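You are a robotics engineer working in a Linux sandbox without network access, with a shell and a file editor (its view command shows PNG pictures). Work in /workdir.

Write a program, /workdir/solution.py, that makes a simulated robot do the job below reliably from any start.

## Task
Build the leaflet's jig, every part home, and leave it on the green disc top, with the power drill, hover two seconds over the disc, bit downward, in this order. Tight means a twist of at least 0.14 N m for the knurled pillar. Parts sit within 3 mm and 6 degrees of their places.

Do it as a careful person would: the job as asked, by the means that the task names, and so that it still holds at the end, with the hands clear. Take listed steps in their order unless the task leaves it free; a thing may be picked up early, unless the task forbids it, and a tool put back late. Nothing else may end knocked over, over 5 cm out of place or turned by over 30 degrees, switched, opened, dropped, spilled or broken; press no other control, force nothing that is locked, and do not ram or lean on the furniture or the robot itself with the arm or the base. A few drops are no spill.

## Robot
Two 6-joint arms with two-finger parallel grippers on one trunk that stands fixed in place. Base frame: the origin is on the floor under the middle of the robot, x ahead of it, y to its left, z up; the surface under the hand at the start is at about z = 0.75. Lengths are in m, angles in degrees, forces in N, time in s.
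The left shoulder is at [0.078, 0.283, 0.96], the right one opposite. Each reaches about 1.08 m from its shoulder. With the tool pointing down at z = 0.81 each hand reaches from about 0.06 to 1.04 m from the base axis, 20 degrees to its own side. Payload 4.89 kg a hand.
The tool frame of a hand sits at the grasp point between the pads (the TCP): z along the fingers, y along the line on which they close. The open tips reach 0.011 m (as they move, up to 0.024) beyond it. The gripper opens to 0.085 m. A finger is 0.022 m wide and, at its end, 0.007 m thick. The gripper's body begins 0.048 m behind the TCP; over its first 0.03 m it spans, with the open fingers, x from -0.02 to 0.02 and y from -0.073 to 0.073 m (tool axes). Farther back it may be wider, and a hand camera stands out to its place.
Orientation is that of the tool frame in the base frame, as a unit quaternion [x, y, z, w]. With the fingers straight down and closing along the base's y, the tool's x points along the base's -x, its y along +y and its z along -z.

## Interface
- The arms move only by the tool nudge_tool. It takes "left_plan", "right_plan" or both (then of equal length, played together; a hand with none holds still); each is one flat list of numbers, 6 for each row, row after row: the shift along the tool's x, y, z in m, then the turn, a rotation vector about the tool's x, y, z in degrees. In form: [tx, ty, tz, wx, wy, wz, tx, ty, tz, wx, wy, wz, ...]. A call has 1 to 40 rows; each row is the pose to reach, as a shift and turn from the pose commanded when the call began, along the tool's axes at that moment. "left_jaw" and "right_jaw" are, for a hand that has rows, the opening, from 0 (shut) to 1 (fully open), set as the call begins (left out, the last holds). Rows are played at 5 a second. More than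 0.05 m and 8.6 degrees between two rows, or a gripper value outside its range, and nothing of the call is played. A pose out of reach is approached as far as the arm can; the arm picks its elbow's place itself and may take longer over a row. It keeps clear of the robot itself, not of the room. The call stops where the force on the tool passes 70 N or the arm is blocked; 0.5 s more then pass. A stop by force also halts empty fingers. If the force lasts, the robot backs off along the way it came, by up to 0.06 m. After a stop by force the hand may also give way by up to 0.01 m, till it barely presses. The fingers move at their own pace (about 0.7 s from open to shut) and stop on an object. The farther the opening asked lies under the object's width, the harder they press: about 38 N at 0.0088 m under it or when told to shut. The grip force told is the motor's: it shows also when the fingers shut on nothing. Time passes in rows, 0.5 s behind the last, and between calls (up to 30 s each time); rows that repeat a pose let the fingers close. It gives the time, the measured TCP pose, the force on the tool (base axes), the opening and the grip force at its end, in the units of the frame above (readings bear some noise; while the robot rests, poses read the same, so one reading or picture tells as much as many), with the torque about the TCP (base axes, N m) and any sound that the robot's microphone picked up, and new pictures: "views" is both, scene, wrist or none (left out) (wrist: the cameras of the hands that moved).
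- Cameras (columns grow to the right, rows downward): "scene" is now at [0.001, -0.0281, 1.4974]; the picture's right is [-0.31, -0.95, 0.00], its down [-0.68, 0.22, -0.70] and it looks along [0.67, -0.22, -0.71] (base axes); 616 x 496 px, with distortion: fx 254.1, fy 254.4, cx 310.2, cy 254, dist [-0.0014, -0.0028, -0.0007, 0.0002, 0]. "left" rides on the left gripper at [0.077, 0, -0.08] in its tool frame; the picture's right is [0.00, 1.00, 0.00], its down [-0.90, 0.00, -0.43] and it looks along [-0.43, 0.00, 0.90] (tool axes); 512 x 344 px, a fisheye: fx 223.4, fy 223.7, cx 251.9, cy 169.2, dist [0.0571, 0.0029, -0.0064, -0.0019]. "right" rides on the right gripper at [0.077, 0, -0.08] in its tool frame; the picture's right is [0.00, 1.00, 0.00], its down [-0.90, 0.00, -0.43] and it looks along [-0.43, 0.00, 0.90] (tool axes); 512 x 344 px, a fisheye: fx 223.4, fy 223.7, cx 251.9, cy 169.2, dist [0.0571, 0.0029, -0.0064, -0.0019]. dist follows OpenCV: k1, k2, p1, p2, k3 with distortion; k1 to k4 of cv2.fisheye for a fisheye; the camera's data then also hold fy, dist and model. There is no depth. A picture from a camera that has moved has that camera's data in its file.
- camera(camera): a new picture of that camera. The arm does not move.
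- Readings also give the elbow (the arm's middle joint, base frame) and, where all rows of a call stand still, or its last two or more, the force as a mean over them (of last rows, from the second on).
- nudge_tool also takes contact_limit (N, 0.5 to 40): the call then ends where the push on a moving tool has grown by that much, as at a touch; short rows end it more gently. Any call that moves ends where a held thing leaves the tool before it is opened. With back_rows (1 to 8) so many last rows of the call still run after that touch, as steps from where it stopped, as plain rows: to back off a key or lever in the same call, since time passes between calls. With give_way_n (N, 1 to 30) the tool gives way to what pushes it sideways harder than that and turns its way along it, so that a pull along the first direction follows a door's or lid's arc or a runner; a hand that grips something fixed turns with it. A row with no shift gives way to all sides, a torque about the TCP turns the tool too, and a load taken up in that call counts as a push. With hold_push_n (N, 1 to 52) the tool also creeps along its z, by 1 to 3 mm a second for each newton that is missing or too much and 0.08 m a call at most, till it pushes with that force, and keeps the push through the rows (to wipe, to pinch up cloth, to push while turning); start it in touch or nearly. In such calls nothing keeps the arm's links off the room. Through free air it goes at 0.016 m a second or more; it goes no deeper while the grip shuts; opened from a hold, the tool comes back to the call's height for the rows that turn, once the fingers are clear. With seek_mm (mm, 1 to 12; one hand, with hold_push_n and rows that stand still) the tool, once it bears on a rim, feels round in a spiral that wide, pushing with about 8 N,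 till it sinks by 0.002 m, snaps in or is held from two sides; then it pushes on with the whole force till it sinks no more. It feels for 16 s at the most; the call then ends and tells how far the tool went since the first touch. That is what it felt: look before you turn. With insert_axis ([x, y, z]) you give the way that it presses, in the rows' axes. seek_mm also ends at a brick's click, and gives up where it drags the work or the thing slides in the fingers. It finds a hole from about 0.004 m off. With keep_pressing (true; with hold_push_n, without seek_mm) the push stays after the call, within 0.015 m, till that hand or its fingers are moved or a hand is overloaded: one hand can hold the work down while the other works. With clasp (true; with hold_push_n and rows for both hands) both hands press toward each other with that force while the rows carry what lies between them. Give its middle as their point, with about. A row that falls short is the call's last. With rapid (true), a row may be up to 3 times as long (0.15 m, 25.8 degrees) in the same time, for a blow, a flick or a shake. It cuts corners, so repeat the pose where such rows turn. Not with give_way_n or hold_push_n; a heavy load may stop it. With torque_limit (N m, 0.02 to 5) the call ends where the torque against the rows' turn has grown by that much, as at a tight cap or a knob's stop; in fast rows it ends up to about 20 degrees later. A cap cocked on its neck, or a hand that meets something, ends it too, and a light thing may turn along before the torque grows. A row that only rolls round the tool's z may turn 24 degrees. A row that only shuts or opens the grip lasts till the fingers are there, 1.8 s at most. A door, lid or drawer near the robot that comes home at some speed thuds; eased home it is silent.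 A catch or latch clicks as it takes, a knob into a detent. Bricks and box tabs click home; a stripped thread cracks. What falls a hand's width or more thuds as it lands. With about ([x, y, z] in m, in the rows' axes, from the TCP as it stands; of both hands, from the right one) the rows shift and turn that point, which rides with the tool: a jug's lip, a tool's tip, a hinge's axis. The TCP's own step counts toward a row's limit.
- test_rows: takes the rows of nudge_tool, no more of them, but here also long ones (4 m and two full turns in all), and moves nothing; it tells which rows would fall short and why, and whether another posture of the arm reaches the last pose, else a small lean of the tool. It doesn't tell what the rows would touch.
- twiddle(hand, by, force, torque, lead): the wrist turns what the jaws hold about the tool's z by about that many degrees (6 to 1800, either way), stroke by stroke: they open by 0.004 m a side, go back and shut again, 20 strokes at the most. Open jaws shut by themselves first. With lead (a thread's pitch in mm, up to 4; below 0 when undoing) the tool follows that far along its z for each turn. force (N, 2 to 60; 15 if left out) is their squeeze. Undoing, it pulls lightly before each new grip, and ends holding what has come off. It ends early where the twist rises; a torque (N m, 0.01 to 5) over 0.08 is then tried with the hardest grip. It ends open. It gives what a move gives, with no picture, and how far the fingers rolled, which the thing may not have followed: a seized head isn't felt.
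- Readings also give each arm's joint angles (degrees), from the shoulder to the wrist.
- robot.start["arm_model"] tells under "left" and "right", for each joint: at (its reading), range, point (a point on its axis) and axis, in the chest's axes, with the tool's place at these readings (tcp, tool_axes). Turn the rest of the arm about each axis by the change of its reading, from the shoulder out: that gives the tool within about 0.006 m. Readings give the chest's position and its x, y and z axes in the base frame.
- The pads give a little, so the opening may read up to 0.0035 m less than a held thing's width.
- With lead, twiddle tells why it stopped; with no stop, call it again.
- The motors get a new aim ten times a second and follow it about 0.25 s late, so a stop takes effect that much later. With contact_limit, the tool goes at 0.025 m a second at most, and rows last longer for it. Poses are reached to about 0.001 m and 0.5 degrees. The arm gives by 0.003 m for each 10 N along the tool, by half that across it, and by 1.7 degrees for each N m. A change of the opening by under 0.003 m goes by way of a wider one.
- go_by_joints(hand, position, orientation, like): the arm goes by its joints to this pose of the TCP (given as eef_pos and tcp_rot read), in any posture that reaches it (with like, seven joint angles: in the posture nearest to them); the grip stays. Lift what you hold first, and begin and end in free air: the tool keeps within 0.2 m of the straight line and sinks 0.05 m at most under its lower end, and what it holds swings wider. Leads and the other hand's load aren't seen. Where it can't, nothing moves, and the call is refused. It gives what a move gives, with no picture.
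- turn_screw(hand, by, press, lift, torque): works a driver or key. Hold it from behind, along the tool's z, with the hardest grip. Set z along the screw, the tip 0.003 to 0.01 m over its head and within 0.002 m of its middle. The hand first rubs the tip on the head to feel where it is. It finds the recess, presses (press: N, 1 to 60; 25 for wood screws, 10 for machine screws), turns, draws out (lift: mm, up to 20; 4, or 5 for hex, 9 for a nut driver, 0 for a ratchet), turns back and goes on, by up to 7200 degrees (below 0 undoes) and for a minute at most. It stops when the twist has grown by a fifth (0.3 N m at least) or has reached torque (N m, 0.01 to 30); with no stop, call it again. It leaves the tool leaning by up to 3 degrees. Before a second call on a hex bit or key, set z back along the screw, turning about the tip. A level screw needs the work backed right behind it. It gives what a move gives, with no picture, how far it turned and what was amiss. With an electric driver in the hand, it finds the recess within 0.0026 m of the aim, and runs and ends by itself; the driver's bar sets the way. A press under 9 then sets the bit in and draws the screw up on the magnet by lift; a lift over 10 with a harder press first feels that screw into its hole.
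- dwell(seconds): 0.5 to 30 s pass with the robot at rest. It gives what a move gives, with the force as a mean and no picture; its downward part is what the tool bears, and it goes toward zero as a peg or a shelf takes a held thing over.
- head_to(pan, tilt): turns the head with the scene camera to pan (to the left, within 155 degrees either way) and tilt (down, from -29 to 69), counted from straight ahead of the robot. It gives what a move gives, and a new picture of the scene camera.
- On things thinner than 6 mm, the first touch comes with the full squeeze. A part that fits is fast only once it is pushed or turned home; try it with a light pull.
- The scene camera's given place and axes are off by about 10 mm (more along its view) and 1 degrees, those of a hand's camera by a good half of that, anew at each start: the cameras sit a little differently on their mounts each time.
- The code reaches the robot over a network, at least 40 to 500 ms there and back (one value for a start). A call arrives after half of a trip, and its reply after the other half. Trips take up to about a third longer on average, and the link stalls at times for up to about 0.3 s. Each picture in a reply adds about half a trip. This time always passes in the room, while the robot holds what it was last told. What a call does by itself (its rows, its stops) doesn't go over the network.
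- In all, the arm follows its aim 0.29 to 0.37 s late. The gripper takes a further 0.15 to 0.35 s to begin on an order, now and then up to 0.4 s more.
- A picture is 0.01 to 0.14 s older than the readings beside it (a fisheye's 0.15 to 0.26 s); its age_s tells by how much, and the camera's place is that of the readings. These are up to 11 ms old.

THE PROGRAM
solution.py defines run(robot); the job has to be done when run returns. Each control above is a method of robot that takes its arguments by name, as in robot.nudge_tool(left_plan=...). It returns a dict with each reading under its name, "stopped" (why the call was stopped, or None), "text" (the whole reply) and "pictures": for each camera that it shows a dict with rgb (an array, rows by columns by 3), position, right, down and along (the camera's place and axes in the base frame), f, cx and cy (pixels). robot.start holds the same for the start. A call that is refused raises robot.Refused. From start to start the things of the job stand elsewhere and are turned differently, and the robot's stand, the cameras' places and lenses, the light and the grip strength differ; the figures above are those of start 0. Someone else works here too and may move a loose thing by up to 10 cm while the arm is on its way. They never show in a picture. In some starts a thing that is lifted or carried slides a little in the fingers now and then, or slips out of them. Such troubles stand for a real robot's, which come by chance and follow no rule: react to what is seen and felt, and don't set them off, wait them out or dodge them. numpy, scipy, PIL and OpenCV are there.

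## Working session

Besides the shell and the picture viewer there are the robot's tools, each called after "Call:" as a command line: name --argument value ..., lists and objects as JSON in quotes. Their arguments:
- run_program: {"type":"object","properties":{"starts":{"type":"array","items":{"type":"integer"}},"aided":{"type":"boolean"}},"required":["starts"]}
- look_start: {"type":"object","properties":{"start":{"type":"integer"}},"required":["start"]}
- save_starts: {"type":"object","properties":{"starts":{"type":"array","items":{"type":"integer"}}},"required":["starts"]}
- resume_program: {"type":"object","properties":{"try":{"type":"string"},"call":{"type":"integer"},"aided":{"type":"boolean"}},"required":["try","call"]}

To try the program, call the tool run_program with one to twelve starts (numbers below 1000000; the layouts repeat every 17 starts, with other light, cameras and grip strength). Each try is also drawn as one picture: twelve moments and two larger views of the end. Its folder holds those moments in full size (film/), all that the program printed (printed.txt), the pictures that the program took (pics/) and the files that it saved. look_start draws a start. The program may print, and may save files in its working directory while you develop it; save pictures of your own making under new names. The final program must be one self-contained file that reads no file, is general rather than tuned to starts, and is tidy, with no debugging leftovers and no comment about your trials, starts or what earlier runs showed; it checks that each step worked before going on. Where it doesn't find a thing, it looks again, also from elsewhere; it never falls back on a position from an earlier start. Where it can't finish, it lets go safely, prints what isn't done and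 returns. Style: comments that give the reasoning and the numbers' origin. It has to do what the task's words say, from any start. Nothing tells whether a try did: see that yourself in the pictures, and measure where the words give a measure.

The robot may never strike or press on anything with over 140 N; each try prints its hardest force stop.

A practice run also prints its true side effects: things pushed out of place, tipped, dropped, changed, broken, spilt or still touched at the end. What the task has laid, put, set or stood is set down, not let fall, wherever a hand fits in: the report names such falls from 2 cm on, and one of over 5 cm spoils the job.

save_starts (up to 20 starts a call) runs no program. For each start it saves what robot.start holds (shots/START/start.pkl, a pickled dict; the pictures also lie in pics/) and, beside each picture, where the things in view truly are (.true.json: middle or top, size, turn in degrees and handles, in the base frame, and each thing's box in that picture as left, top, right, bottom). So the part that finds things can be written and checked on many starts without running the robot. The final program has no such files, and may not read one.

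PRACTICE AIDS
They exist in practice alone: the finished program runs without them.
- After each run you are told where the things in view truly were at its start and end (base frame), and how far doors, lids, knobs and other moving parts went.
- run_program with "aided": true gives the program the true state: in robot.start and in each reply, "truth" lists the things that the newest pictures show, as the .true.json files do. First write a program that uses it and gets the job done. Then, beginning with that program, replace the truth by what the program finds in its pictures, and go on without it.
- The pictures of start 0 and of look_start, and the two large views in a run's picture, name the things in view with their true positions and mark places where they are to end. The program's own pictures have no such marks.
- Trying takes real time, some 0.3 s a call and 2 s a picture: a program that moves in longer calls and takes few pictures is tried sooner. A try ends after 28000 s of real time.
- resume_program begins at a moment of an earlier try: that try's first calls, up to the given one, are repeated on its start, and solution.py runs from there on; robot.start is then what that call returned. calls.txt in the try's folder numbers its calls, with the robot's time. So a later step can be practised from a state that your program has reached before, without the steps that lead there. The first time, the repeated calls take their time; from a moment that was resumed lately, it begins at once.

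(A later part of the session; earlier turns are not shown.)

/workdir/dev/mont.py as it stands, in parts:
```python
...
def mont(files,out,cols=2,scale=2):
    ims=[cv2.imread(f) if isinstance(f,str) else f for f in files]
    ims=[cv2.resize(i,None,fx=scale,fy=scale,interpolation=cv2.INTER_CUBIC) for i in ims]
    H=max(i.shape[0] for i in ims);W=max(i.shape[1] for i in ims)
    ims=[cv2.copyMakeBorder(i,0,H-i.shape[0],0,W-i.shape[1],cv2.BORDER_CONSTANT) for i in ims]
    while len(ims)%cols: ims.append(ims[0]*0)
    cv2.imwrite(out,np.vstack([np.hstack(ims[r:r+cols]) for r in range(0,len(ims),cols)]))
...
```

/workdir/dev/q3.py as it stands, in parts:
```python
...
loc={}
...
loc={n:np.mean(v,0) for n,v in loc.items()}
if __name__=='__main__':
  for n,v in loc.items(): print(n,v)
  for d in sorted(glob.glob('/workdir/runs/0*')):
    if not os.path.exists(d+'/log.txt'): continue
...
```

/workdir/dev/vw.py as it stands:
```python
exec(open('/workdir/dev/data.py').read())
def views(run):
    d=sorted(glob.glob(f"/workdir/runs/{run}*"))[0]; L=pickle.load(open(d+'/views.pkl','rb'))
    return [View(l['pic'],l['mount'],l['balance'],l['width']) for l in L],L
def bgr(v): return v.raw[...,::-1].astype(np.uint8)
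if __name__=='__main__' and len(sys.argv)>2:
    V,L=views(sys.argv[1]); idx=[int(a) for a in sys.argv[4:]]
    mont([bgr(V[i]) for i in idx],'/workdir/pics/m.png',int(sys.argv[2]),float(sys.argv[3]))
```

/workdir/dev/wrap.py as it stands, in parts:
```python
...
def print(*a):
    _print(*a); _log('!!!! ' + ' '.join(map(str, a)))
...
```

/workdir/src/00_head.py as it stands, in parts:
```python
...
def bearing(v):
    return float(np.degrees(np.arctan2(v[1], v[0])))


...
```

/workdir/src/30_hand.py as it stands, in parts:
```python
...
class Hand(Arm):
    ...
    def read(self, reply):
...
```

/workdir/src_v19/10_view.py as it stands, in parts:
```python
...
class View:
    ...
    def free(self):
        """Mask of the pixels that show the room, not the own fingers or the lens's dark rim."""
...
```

```bash
cd /workdir && python3 - <<'E'
s=open('dev/q3.py').read()
i=s.index("loc={}"); j=s.index("if __name__")
s=s[:i]+"loc={k:np.array(v) for k,v in {'power drill':(0,0,.138),'drill chuck':(.125,0,.198),'drill torque collar':(.087,0,.198),'drill battery':(.018,0,.026),'drill speed switch':(.016,0,.232),'drill trigger':(.032,0,.147),'drill direction switch':(.01,.005,.165)}.items()}\n"+s[j:].replace("  for n,v in loc.items(): print(n,v)\n","")
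open('dev/q3.py','w').write(s)
E
cat dev/state.py; python3 dev/q3.py; grep -n "HOVER" runs/020_start25/log.txt runs/019_start24/log.txt | cut -c1-150; grep -n "hover_drill/take_drill" runs/019_start24/log.txt runs/020_start25/log.txt | cut -c1-260
```

```text
exec(open('/workdir/dev/vw.py').read().split("if __name__")[0])
exec(compile(open('/workdir/src/40_job.py').read(),'40_job','exec'))
def state(run,i):
    d=sorted(glob.glob(f"/workdir/runs/{run}*"))[0]; S=pickle.load(open(d+'/states.pkl','rb'))
    name,a,t,calls,job,room,hands=S[i]
    J=Job.__new__(Job); J.room=Room(); vars(J.room).update(eval(room)); vars(J).update(eval(job))
    for side,h in zip(('left','right'),hands):
        H=Hand.__new__(Hand); vars(H).update(eval(h)); H.room=J.room; setattr(J,side,H)
    return J
019_start24 bit [-0.0537 -0.1115 -0.9923] off vertical 7.1 up axis z 7.1 side axis z -0.2 up yaw -113.7 tcp in drill [-0.0048 -0.003   0.1028] w=0.0458 g=22.0
020_start25 bit [-0.0273  0.1092 -0.9937] off vertical 6.5 up axis z 6.4 side axis z -0.6 up yaw 109.4 tcp in drill [-0.0056 -0.0005  0.1008] w=0.0458 g=31.9
020_start31 bit [-0.0278  0.181  -0.9831] off vertical 10.6 up axis z 10.2 side axis z -2.5 up yaw 113.0 tcp in drill [-0.003  -0.0032  0.1131] w=0.044 g=20.2
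runs/020_start25/log.txt:437:        HOVER power drill [0.868, -0.515, 1.27] yaw 103.0 tilt 96
runs/020_start25/log.txt:438:        HOVER drill trigger [0.864, -0.504, 1.24] yaw None tilt None
runs/020_start25/log.txt:439:        HOVER drill direction switch [0.854, -0.491, 1.263] yaw None tilt None
runs/020_start25/log.txt:440:        HOVER drill battery [0.905, -0.619, 1.239] yaw 103.0 tilt 96
runs/020_start25/log.txt:441:        HOVER drill speed switch [0.837, -0.426, 1.264] yaw None tilt None
runs/020_start25/log.txt:442:        HOVER drill torque collar [0.846, -0.45, 1.19] yaw None tilt None
runs/020_start25/log.txt:443:        HOVER drill chuck [0.845, -0.446, 1.153] yaw None tilt None
runs/020_start25/log.txt:444:        HOVER power drill [0.868, -0.515, 1.27] yaw 103.0 tilt 96
runs/020_start25/log.txt:445:        HOVER drill trigger [0.864, -0.504, 1.24] yaw None tilt None
runs/020_start25/log.txt:446:        HOVER drill battery [0.905, -0.619, 1.239] yaw 103.0 tilt 96
runs/020_start25/log.txt:447:        HOVER drill speed switch [0.837, -0.426, 1.264] yaw None tilt None
runs/020_start25/log.txt:448:        HOVER drill torque collar [0.846, -0.45, 1.19] yaw None tilt None
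runs/020_start25/log.txt:449:        HOVER drill chuck [0.845, -0.446, 1.153] yaw None tilt None
runs/019_start24/log.txt:356:        HOVER power drill [0.786, -0.37, 1.27] yaw -116.0 tilt 97
runs/019_start24/log.txt:357:        HOVER drill trigger [0.781, -0.381, 1.239] yaw None tilt None
runs/019_start24/log.txt:358:        HOVER drill direction switch [0.779, -0.397, 1.263] yaw None tilt None
runs/019_start24/log.txt:359:        HOVER drill battery [0.83, -0.269, 1.238] yaw -116.0 tilt 97
runs/019_start24/log.txt:360:        HOVER drill speed switch [0.748, -0.456, 1.265] yaw None tilt None
runs/019_start24/log.txt:361:        HOVER drill torque collar [0.758, -0.433, 1.191] yaw None tilt None
runs/019_start24/log.txt:362:        HOVER drill chuck [0.755, -0.438, 1.153] yaw None tilt None
runs/019_start24/log.txt:363:        HOVER power drill [0.786, -0.37, 1.27] yaw -116.0 tilt 97
runs/019_start24/log.txt:364:        HOVER drill trigger [0.781, -0.381, 1.239] yaw None tilt None
runs/019_start24/log.txt:365:        HOVER drill battery [0.83, -0.269, 1.238] yaw -116.0 tilt 97
runs/019_start24/log.txt:366:        HOVER drill speed switch [0.748, -0.456, 1.265] yaw None tilt None
runs/019_start24/log.txt:367:        HOVER drill torque collar [0.758, -0.434, 1.191] yaw None tilt None
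runs/019_start24/log.txt:368:        HOVER drill chuck [0.755, -0.438, 1.153] yaw None tilt None
runs/019_start24/log.txt:346:522.6 r hover_drill/take_drill/travel/go n=19 0.085 p=[0.6126, 0.1648, 0.8975] yaw=6.3 lean=68.0 F=[0.2, -0.2, -0.8] T=[0.0, 0.01, 0.01] w=0.0854 g=0.1 
runs/019_start24/log.txt:347:      view 51 hover_drill/take_drill
runs/019_start24/log.txt:349:524.3 r hover_drill/take_drill/go n=3  p=[0.6497, 0.1707, 0.8848] yaw=6.4 lean=68.0 F=[-0.6, 0.3, 0.8] T=[-0.03, -0.01, -0.02] w=0.0854 g=0.0 
runs/019_start24/log.txt:350:528.1 r hover_drill/take_drill/grasp/feel/go n=15 {'contact_limit': 6} p=[0.6861, 0.1743, 0.8699] yaw=6.4 lean=68.0 F=[-0.2, 0.0, -1.1] T=[0.01, 0.01, -0.01] w=0.0854 g=0.0 
runs/019_start24/log.txt:351:530.4 r hover_drill/take_drill/grasp/rest n=3 0.0 p=[0.6857, 0.1751, 0.8698] yaw=6.5 lean=68.0 F=[-0.8, 2.1, 0.2] T=[0.23, -0.07, -0.06] w=0.0486 g=24.3 
runs/019_start24/log.txt:352:532.6 r hover_drill/take_drill/go n=7  p=[0.6861, 0.1735, 0.8992] yaw=6.7 lean=67.9 F=[-0.4, 0.1, -17.8] T=[0.51, 0.11, 0.01] w=0.0477 g=22.3 
runs/019_start24/log.txt:353:534.0 r hover_drill/take_drill/rest n=3  p=[0.6861, 0.1735, 0.8991] yaw=6.7 lean=67.9 F=[-0.2, 0.0, -16.8] T=[0.47, 0.09, -0.02] w=0.0477 g=22.2 
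runs/020_start25/log.txt:426:698.3 r hover_drill/take_drill/travel/go n=19 0.085 p=[0.6577, 0.1551, 0.8958] yaw=38.8 lean=67.7 F=[0.7, -0.2, 0.6] T=[-0.02, 0.03, -0.04] w=0.0859 g=0.0 
runs/020_start25/log.txt:427:      view 65 hover_drill/take_drill
runs/020_start25/log.txt:429:700.1 r hover_drill/take_drill/go n=3  p=[0.6865, 0.1768, 0.8834] yaw=38.8 lean=67.7 F=[-0.4, 0.0, 0.2] T=[-0.01, 0.02, -0.01] w=0.0859 g=0.1 
runs/020_start25/log.txt:430:703.9 r hover_drill/take_drill/grasp/feel/go n=15 {'contact_limit': 6} p=[0.7128, 0.1998, 0.8685] yaw=38.8 lean=67.7 F=[-1.1, 0.7, -0.4] T=[0.04, -0.03, 0.0] w=0.0859 g=0.0 
runs/020_start25/log.txt:431:705.9 r hover_drill/take_drill/grasp/rest n=3 0.036 p=[0.7128, 0.1997, 0.8684] yaw=38.9 lean=67.7 F=[0.1, -0.3, -0.3] T=[-0.11, -0.3, 0.3] w=0.0481 g=36.1 
runs/020_start25/log.txt:432:708.1 r hover_drill/take_drill/go n=7  p=[0.7134, 0.2006, 0.8976] yaw=38.8 lean=67.7 F=[0.4, -0.1, -17.1] T=[-0.37, -0.3, 0.02] w=0.047 g=34.9 
runs/020_start25/log.txt:433:709.7 r hover_drill/take_drill/rest n=3  p=[0.7134, 0.2006, 0.8976] yaw=38.8 lean=67.7 F=[0.1, 0.1, -17.2] T=[-0.37, -0.31, 0.0] w=0.047 g=35.6 
```

```bash
cd /workdir && ls runs/020_start31 runs/020_start31/film; cat dev/vw.py; python3 dev/vw.py 020_start31 2 1.6 48 49 50 47
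```

```text
runs/020_start31:
calls.txt
err.npy
film
film.png
log.txt
pics
printed.txt
solution.py
states.pkl
views.pkl

runs/020_start31/film:
00_0s.png
01_30s.png
02_71s.png
03_101s.png
04_128s.png
05_167s.png
06_249s.png
07_311s.png
08_390s.png
09_487s.png
10_654s.png
11_761s.png
exec(open('/workdir/dev/data.py').read())
def views(run):
    d=sorted(glob.glob(f"/workdir/runs/{run}*"))[0]; L=pickle.load(open(d+'/views.pkl','rb'))
    return [View(l['pic'],l['mount'],l['balance'],l['width']) for l in L],L
def bgr(v): return v.raw[...,::-1].astype(np.uint8)
if __name__=='__main__' and len(sys.argv)>2:
    V,L=views(sys.argv[1]); idx=[int(a) for a in sys.argv[4:]]
    mont([bgr(V[i]) for i in idx],'/workdir/pics/m.png',int(sys.argv[2]),float(sys.argv[3]))
```

View /workdir/pics/m.png

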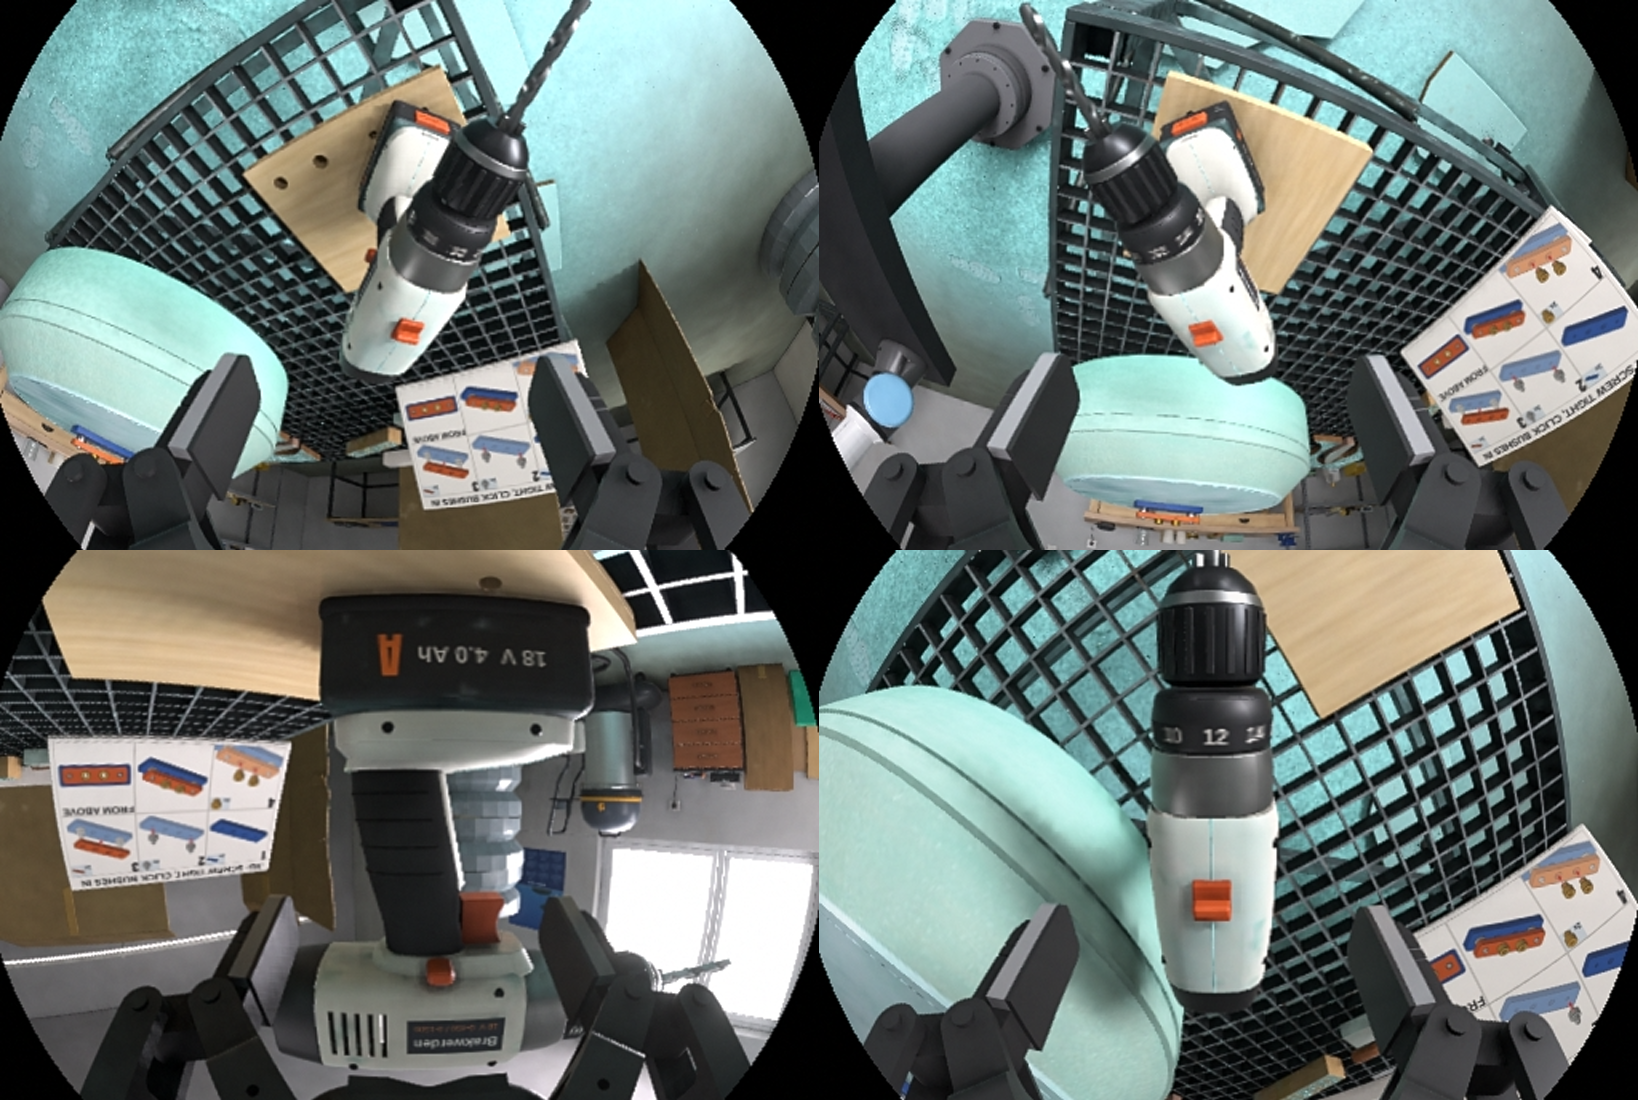

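```bash
cd /workdir && grep -h -A2 "view .*confirm" runs/020_start*/log.txt | grep -E "view|match_plate" | paste - - | sed -E 's/ +/ /g' | cut -c1-170; grep -n "over_seat [0-9N-]" runs/020_start*/log.txt | awk '{print $1,$3}' | tr '\n' ' '; grep -n "view.*confirm" runs/020_start5/log.txt | head -4; python3 dev/vw.py 020_start38 3 1.1 63 64 65 66 67
```

```text
 view 14 fit_pillar/move_base/take_plate/confirm	 match_plate [0.8167, 0.16, 0.784] -90.0 [0.83, 0.38, 0.39, 0.83]
 view 19 fit_pillar/confirm	 match_plate [0.8067, 0.2196, 0.784] -89.8 [0.62, 0.28, 0.23, 0.62]
 view 25 fit_pillar/confirm	 match_plate [0.8065, 0.2181, 0.784] -91.1 [0.16, 0.09, 0.04]
 view 32 fit_bridge/take_plate/confirm	 match_plate [0.7242, 0.1606, 0.782] 92.9 [0.81, 0.36, 0.31, 0.81]
 view 36 fit_bridge/take_plate/confirm	 match_plate [0.7253, 0.1714, 0.782] 91.6 [0.81, 0.36, 0.37, 0.81]
 view 37 fit_bridge/confirm	 match_plate [0.8068, 0.2183, 0.784] -91.8 [0.3, 0.11, 0.28]
 view 46 fit_bush/confirm	 match_plate [0.809, 0.218, 0.811] -91.6 [0.36, 0.08, 0.19]
 view 51 fit_bush/confirm	 match_plate [0.8088, 0.2182, 0.811] -91.7 [0.4, 0.21, 0.3]
 view 54 jig_to_disc/move_base/take_plate/confirm	 match_plate [0.8085, 0.2185, 0.811] -91.8 [0.39, 0.24, 0.31, 0.34]
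 view 56 jig_to_disc/move_base/take_plate/confirm	 match_plate [0.704, 0.1139, 0.811] 31.2 [0.41, 0.19, 0.29]
 view 16 fit_pillar/confirm	 view 22 fit_pillar/confirm
 match_plate [0.8169, 0.2611, 0.784] -88.9 [0.36, 0.08, 0.16, 0.36]	 view 25 fit_bridge/take_plate/confirm
 match_plate [0.7339, 0.2615, 0.782] -90.2 [0.78, 0.33, 0.34, 0.79]	 view 26 fit_bridge/confirm
 match_plate [0.8193, 0.2613, 0.784] -89.2 [0.31, 0.1, 0.24]	 view 32 fit_bush/confirm
 match_plate [0.8193, 0.2626, 0.811] -89.3 [0.33, 0.08, 0.18]	 view 37 fit_bush/confirm
 match_plate [0.8195, 0.2617, 0.811] -89.4 [0.44, 0.26, 0.31]	 view 40 jig_to_disc/move_base/take_plate/confirm
 match_plate [0.8197, 0.2613, 0.811] -89.4 [0.53, 0.3, 0.28, 0.44]	 view 42 jig_to_disc/move_base/take_plate/confirm
 match_plate [0.703, 0.2143, 0.811] 36.0 [0.47, 0.26, 0.26, 0.39]	 view 14 fit_pillar/move_base/take_plate/confirm
 match_plate [0.8138, 0.1094, 0.784] -90.2 [0.79, 0.39, 0.39, 0.79]	 view 19 fit_pillar/confirm
 match_plate [0.811, 0.1525, 0.784] -90.1 [0.65, 0.27, 0.22, 0.65]	 view 33 fit_pillar/confirm
 match_plate [0.8039, 0.1521, 0.784] -96.2 [0.38, 0.11, 0.19, 0.38]	 view 40 fit_bridge/take_plate/confirm
 match_plate [0.7163, 0.1131, 0.782] 90.2 [0.84, 0.37, 0.34, 0.84]	 view 41 fit_bridge/confirm
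 match_plate [0.8138, 0.1489, 0.784] -106.0 [0.38, 0.17, 0.33]	 view 50 fit_bush/confirm
 match_plate [0.8124, 0.1494, 0.811] -106.0 [0.32, 0.07, 0.19]	 view 55 fit_bush/confirm
 match_plate [0.8123, 0.1491, 0.811] -105.7 [0.49, 0.26, 0.3]	 view 57 jig_to_disc/move_base/take_plate/confirm
 match_plate [0.8154, 0.1484, 0.811] -106.3 [0.21, 0.13, 0.06]	 view 14 fit_pillar/move_base/take_plate/confirm
 match_plate [0.8644, 0.2117, 0.784] -90.1 [0.86, 0.39, 0.39, 0.84]	 view 19 fit_pillar/confirm
 match_plate [0.8653, 0.255, 0.784] -90.0 [0.61, 0.27, 0.22, 0.61]	 view 25 fit_pillar/confirm
 match_plate [0.8651, 0.214, 0.784] -92.2 [0.1, 0.14, 0.0]	 view 42 fit_pillar/confirm
 match_plate None [0.09, 0.06, 0.09]	 view 51 fit_pillar/confirm
 view 60 fit_pillar/confirm	 match_plate None [0.09, 0.03, 0.0]
 view 69 fit_pillar/confirm	 match_plate None [0.1, 0.06, 0.0]
 view 78 fit_pillar/confirm	 view 87 fit_pillar/confirm
 match_plate [0.8653, 0.2156, 0.784] -92.2 [0.08, 0.16, 0.1]	
runs/020_start25/log.txt:117: -0.9 runs/020_start25/log.txt:176: -0.9 runs/020_start25/log.txt:291: -2.0 runs/020_start25/log.txt:326: -1.8 runs/020_start31/log.txt:102: -1.0 runs/020_start31/log.txt:160: -1.2 runs/020_start31/log.txt:224: -1.8 runs/020_start31/log.txt:258: -2.0 runs/020_start38/log.txt:119: -1.0 runs/020_start38/log.txt:211: -1.1 runs/020_start38/log.txt:305: -2.0 runs/020_start38/log.txt:338: -1.9 runs/020_start5/log.txt:120: -1.0 58:      view 14 fit_pillar/move_base/take_plate/confirm
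87:      view 19 fit_pillar/confirm
145:      view 25 fit_pillar/confirm
218:      view 42 fit_pillar/confirm
```

View /workdir/pics/m.png

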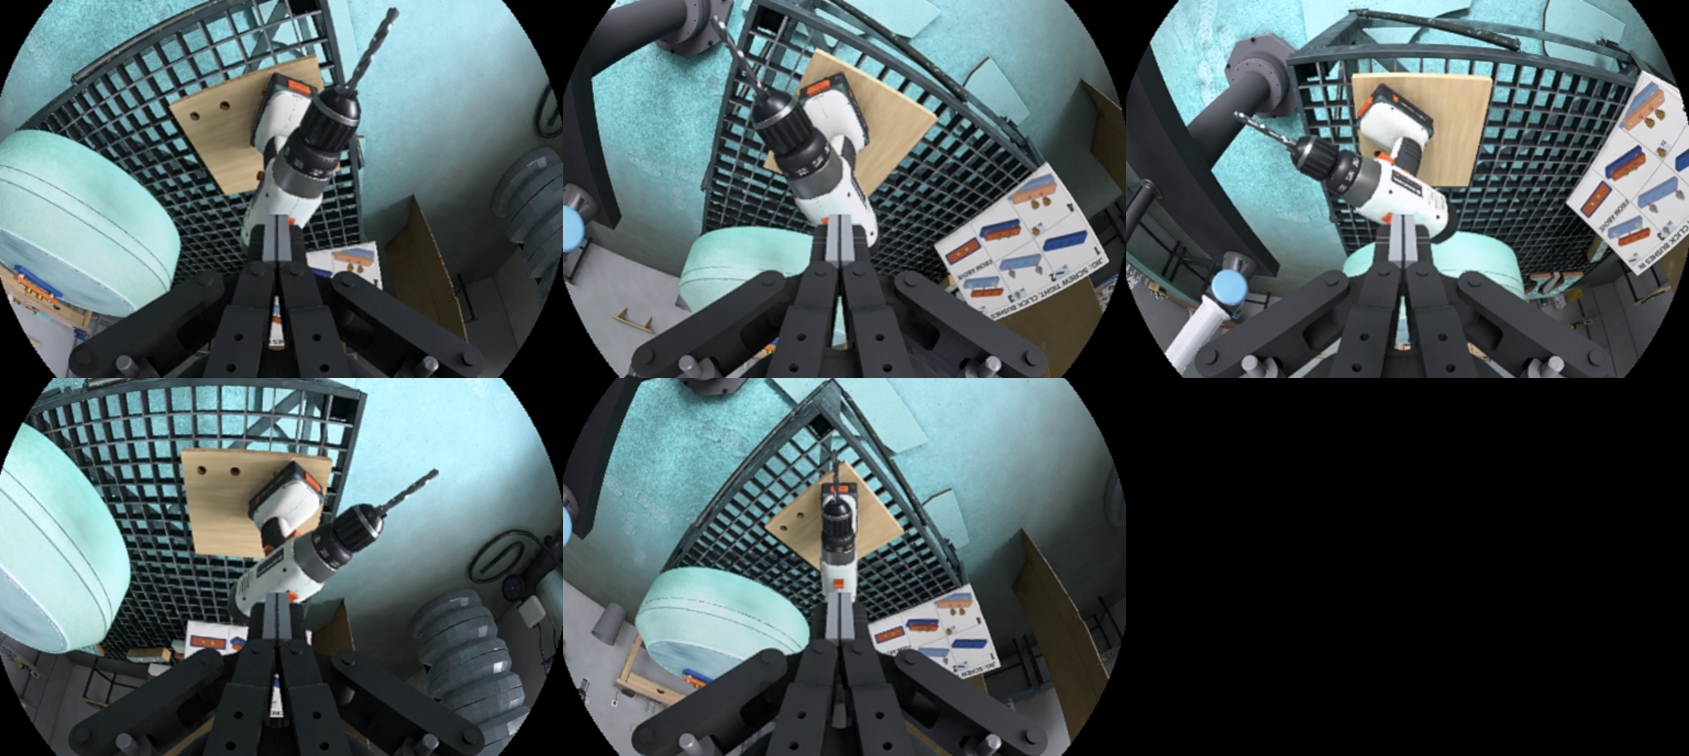

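```bash
cd /workdir && python3 - <<'E'
exec(open('/workdir/dev/vw.py').read().split("if __name__")[0])
ims=[]
for run,idx in (('020_start5',(19,25,42)),('020_start25',(25,)),('020_start31',(22,)),('020_start38',(33,))):
    V,L=views(run)
    for i in idx:
        im=bgr(V[i]).copy(); m=V[i].free()==0; im[m]=im[m]//2+np.array([0,0,60],np.uint8); ims.append(im); print(run,i,L[i]['place'],round(bearing(L[i]['axes'][:,1])-90))
mont(ims,'/workdir/pics/m.png',3,1.1)
E
```

```text
020_start5 19 [0.8656 0.3173 0.8305] 30
020_start5 25 [0.86   0.1929 0.834 ] 30
020_start5 42 [0.8601 0.1929 0.8303] 30
020_start25 25 [0.8064 0.1555 0.8337] 60
020_start31 22 [0.8187 0.1994 0.8309] 15
020_start38 33 [0.7966 0.0896 0.8302] 0
```

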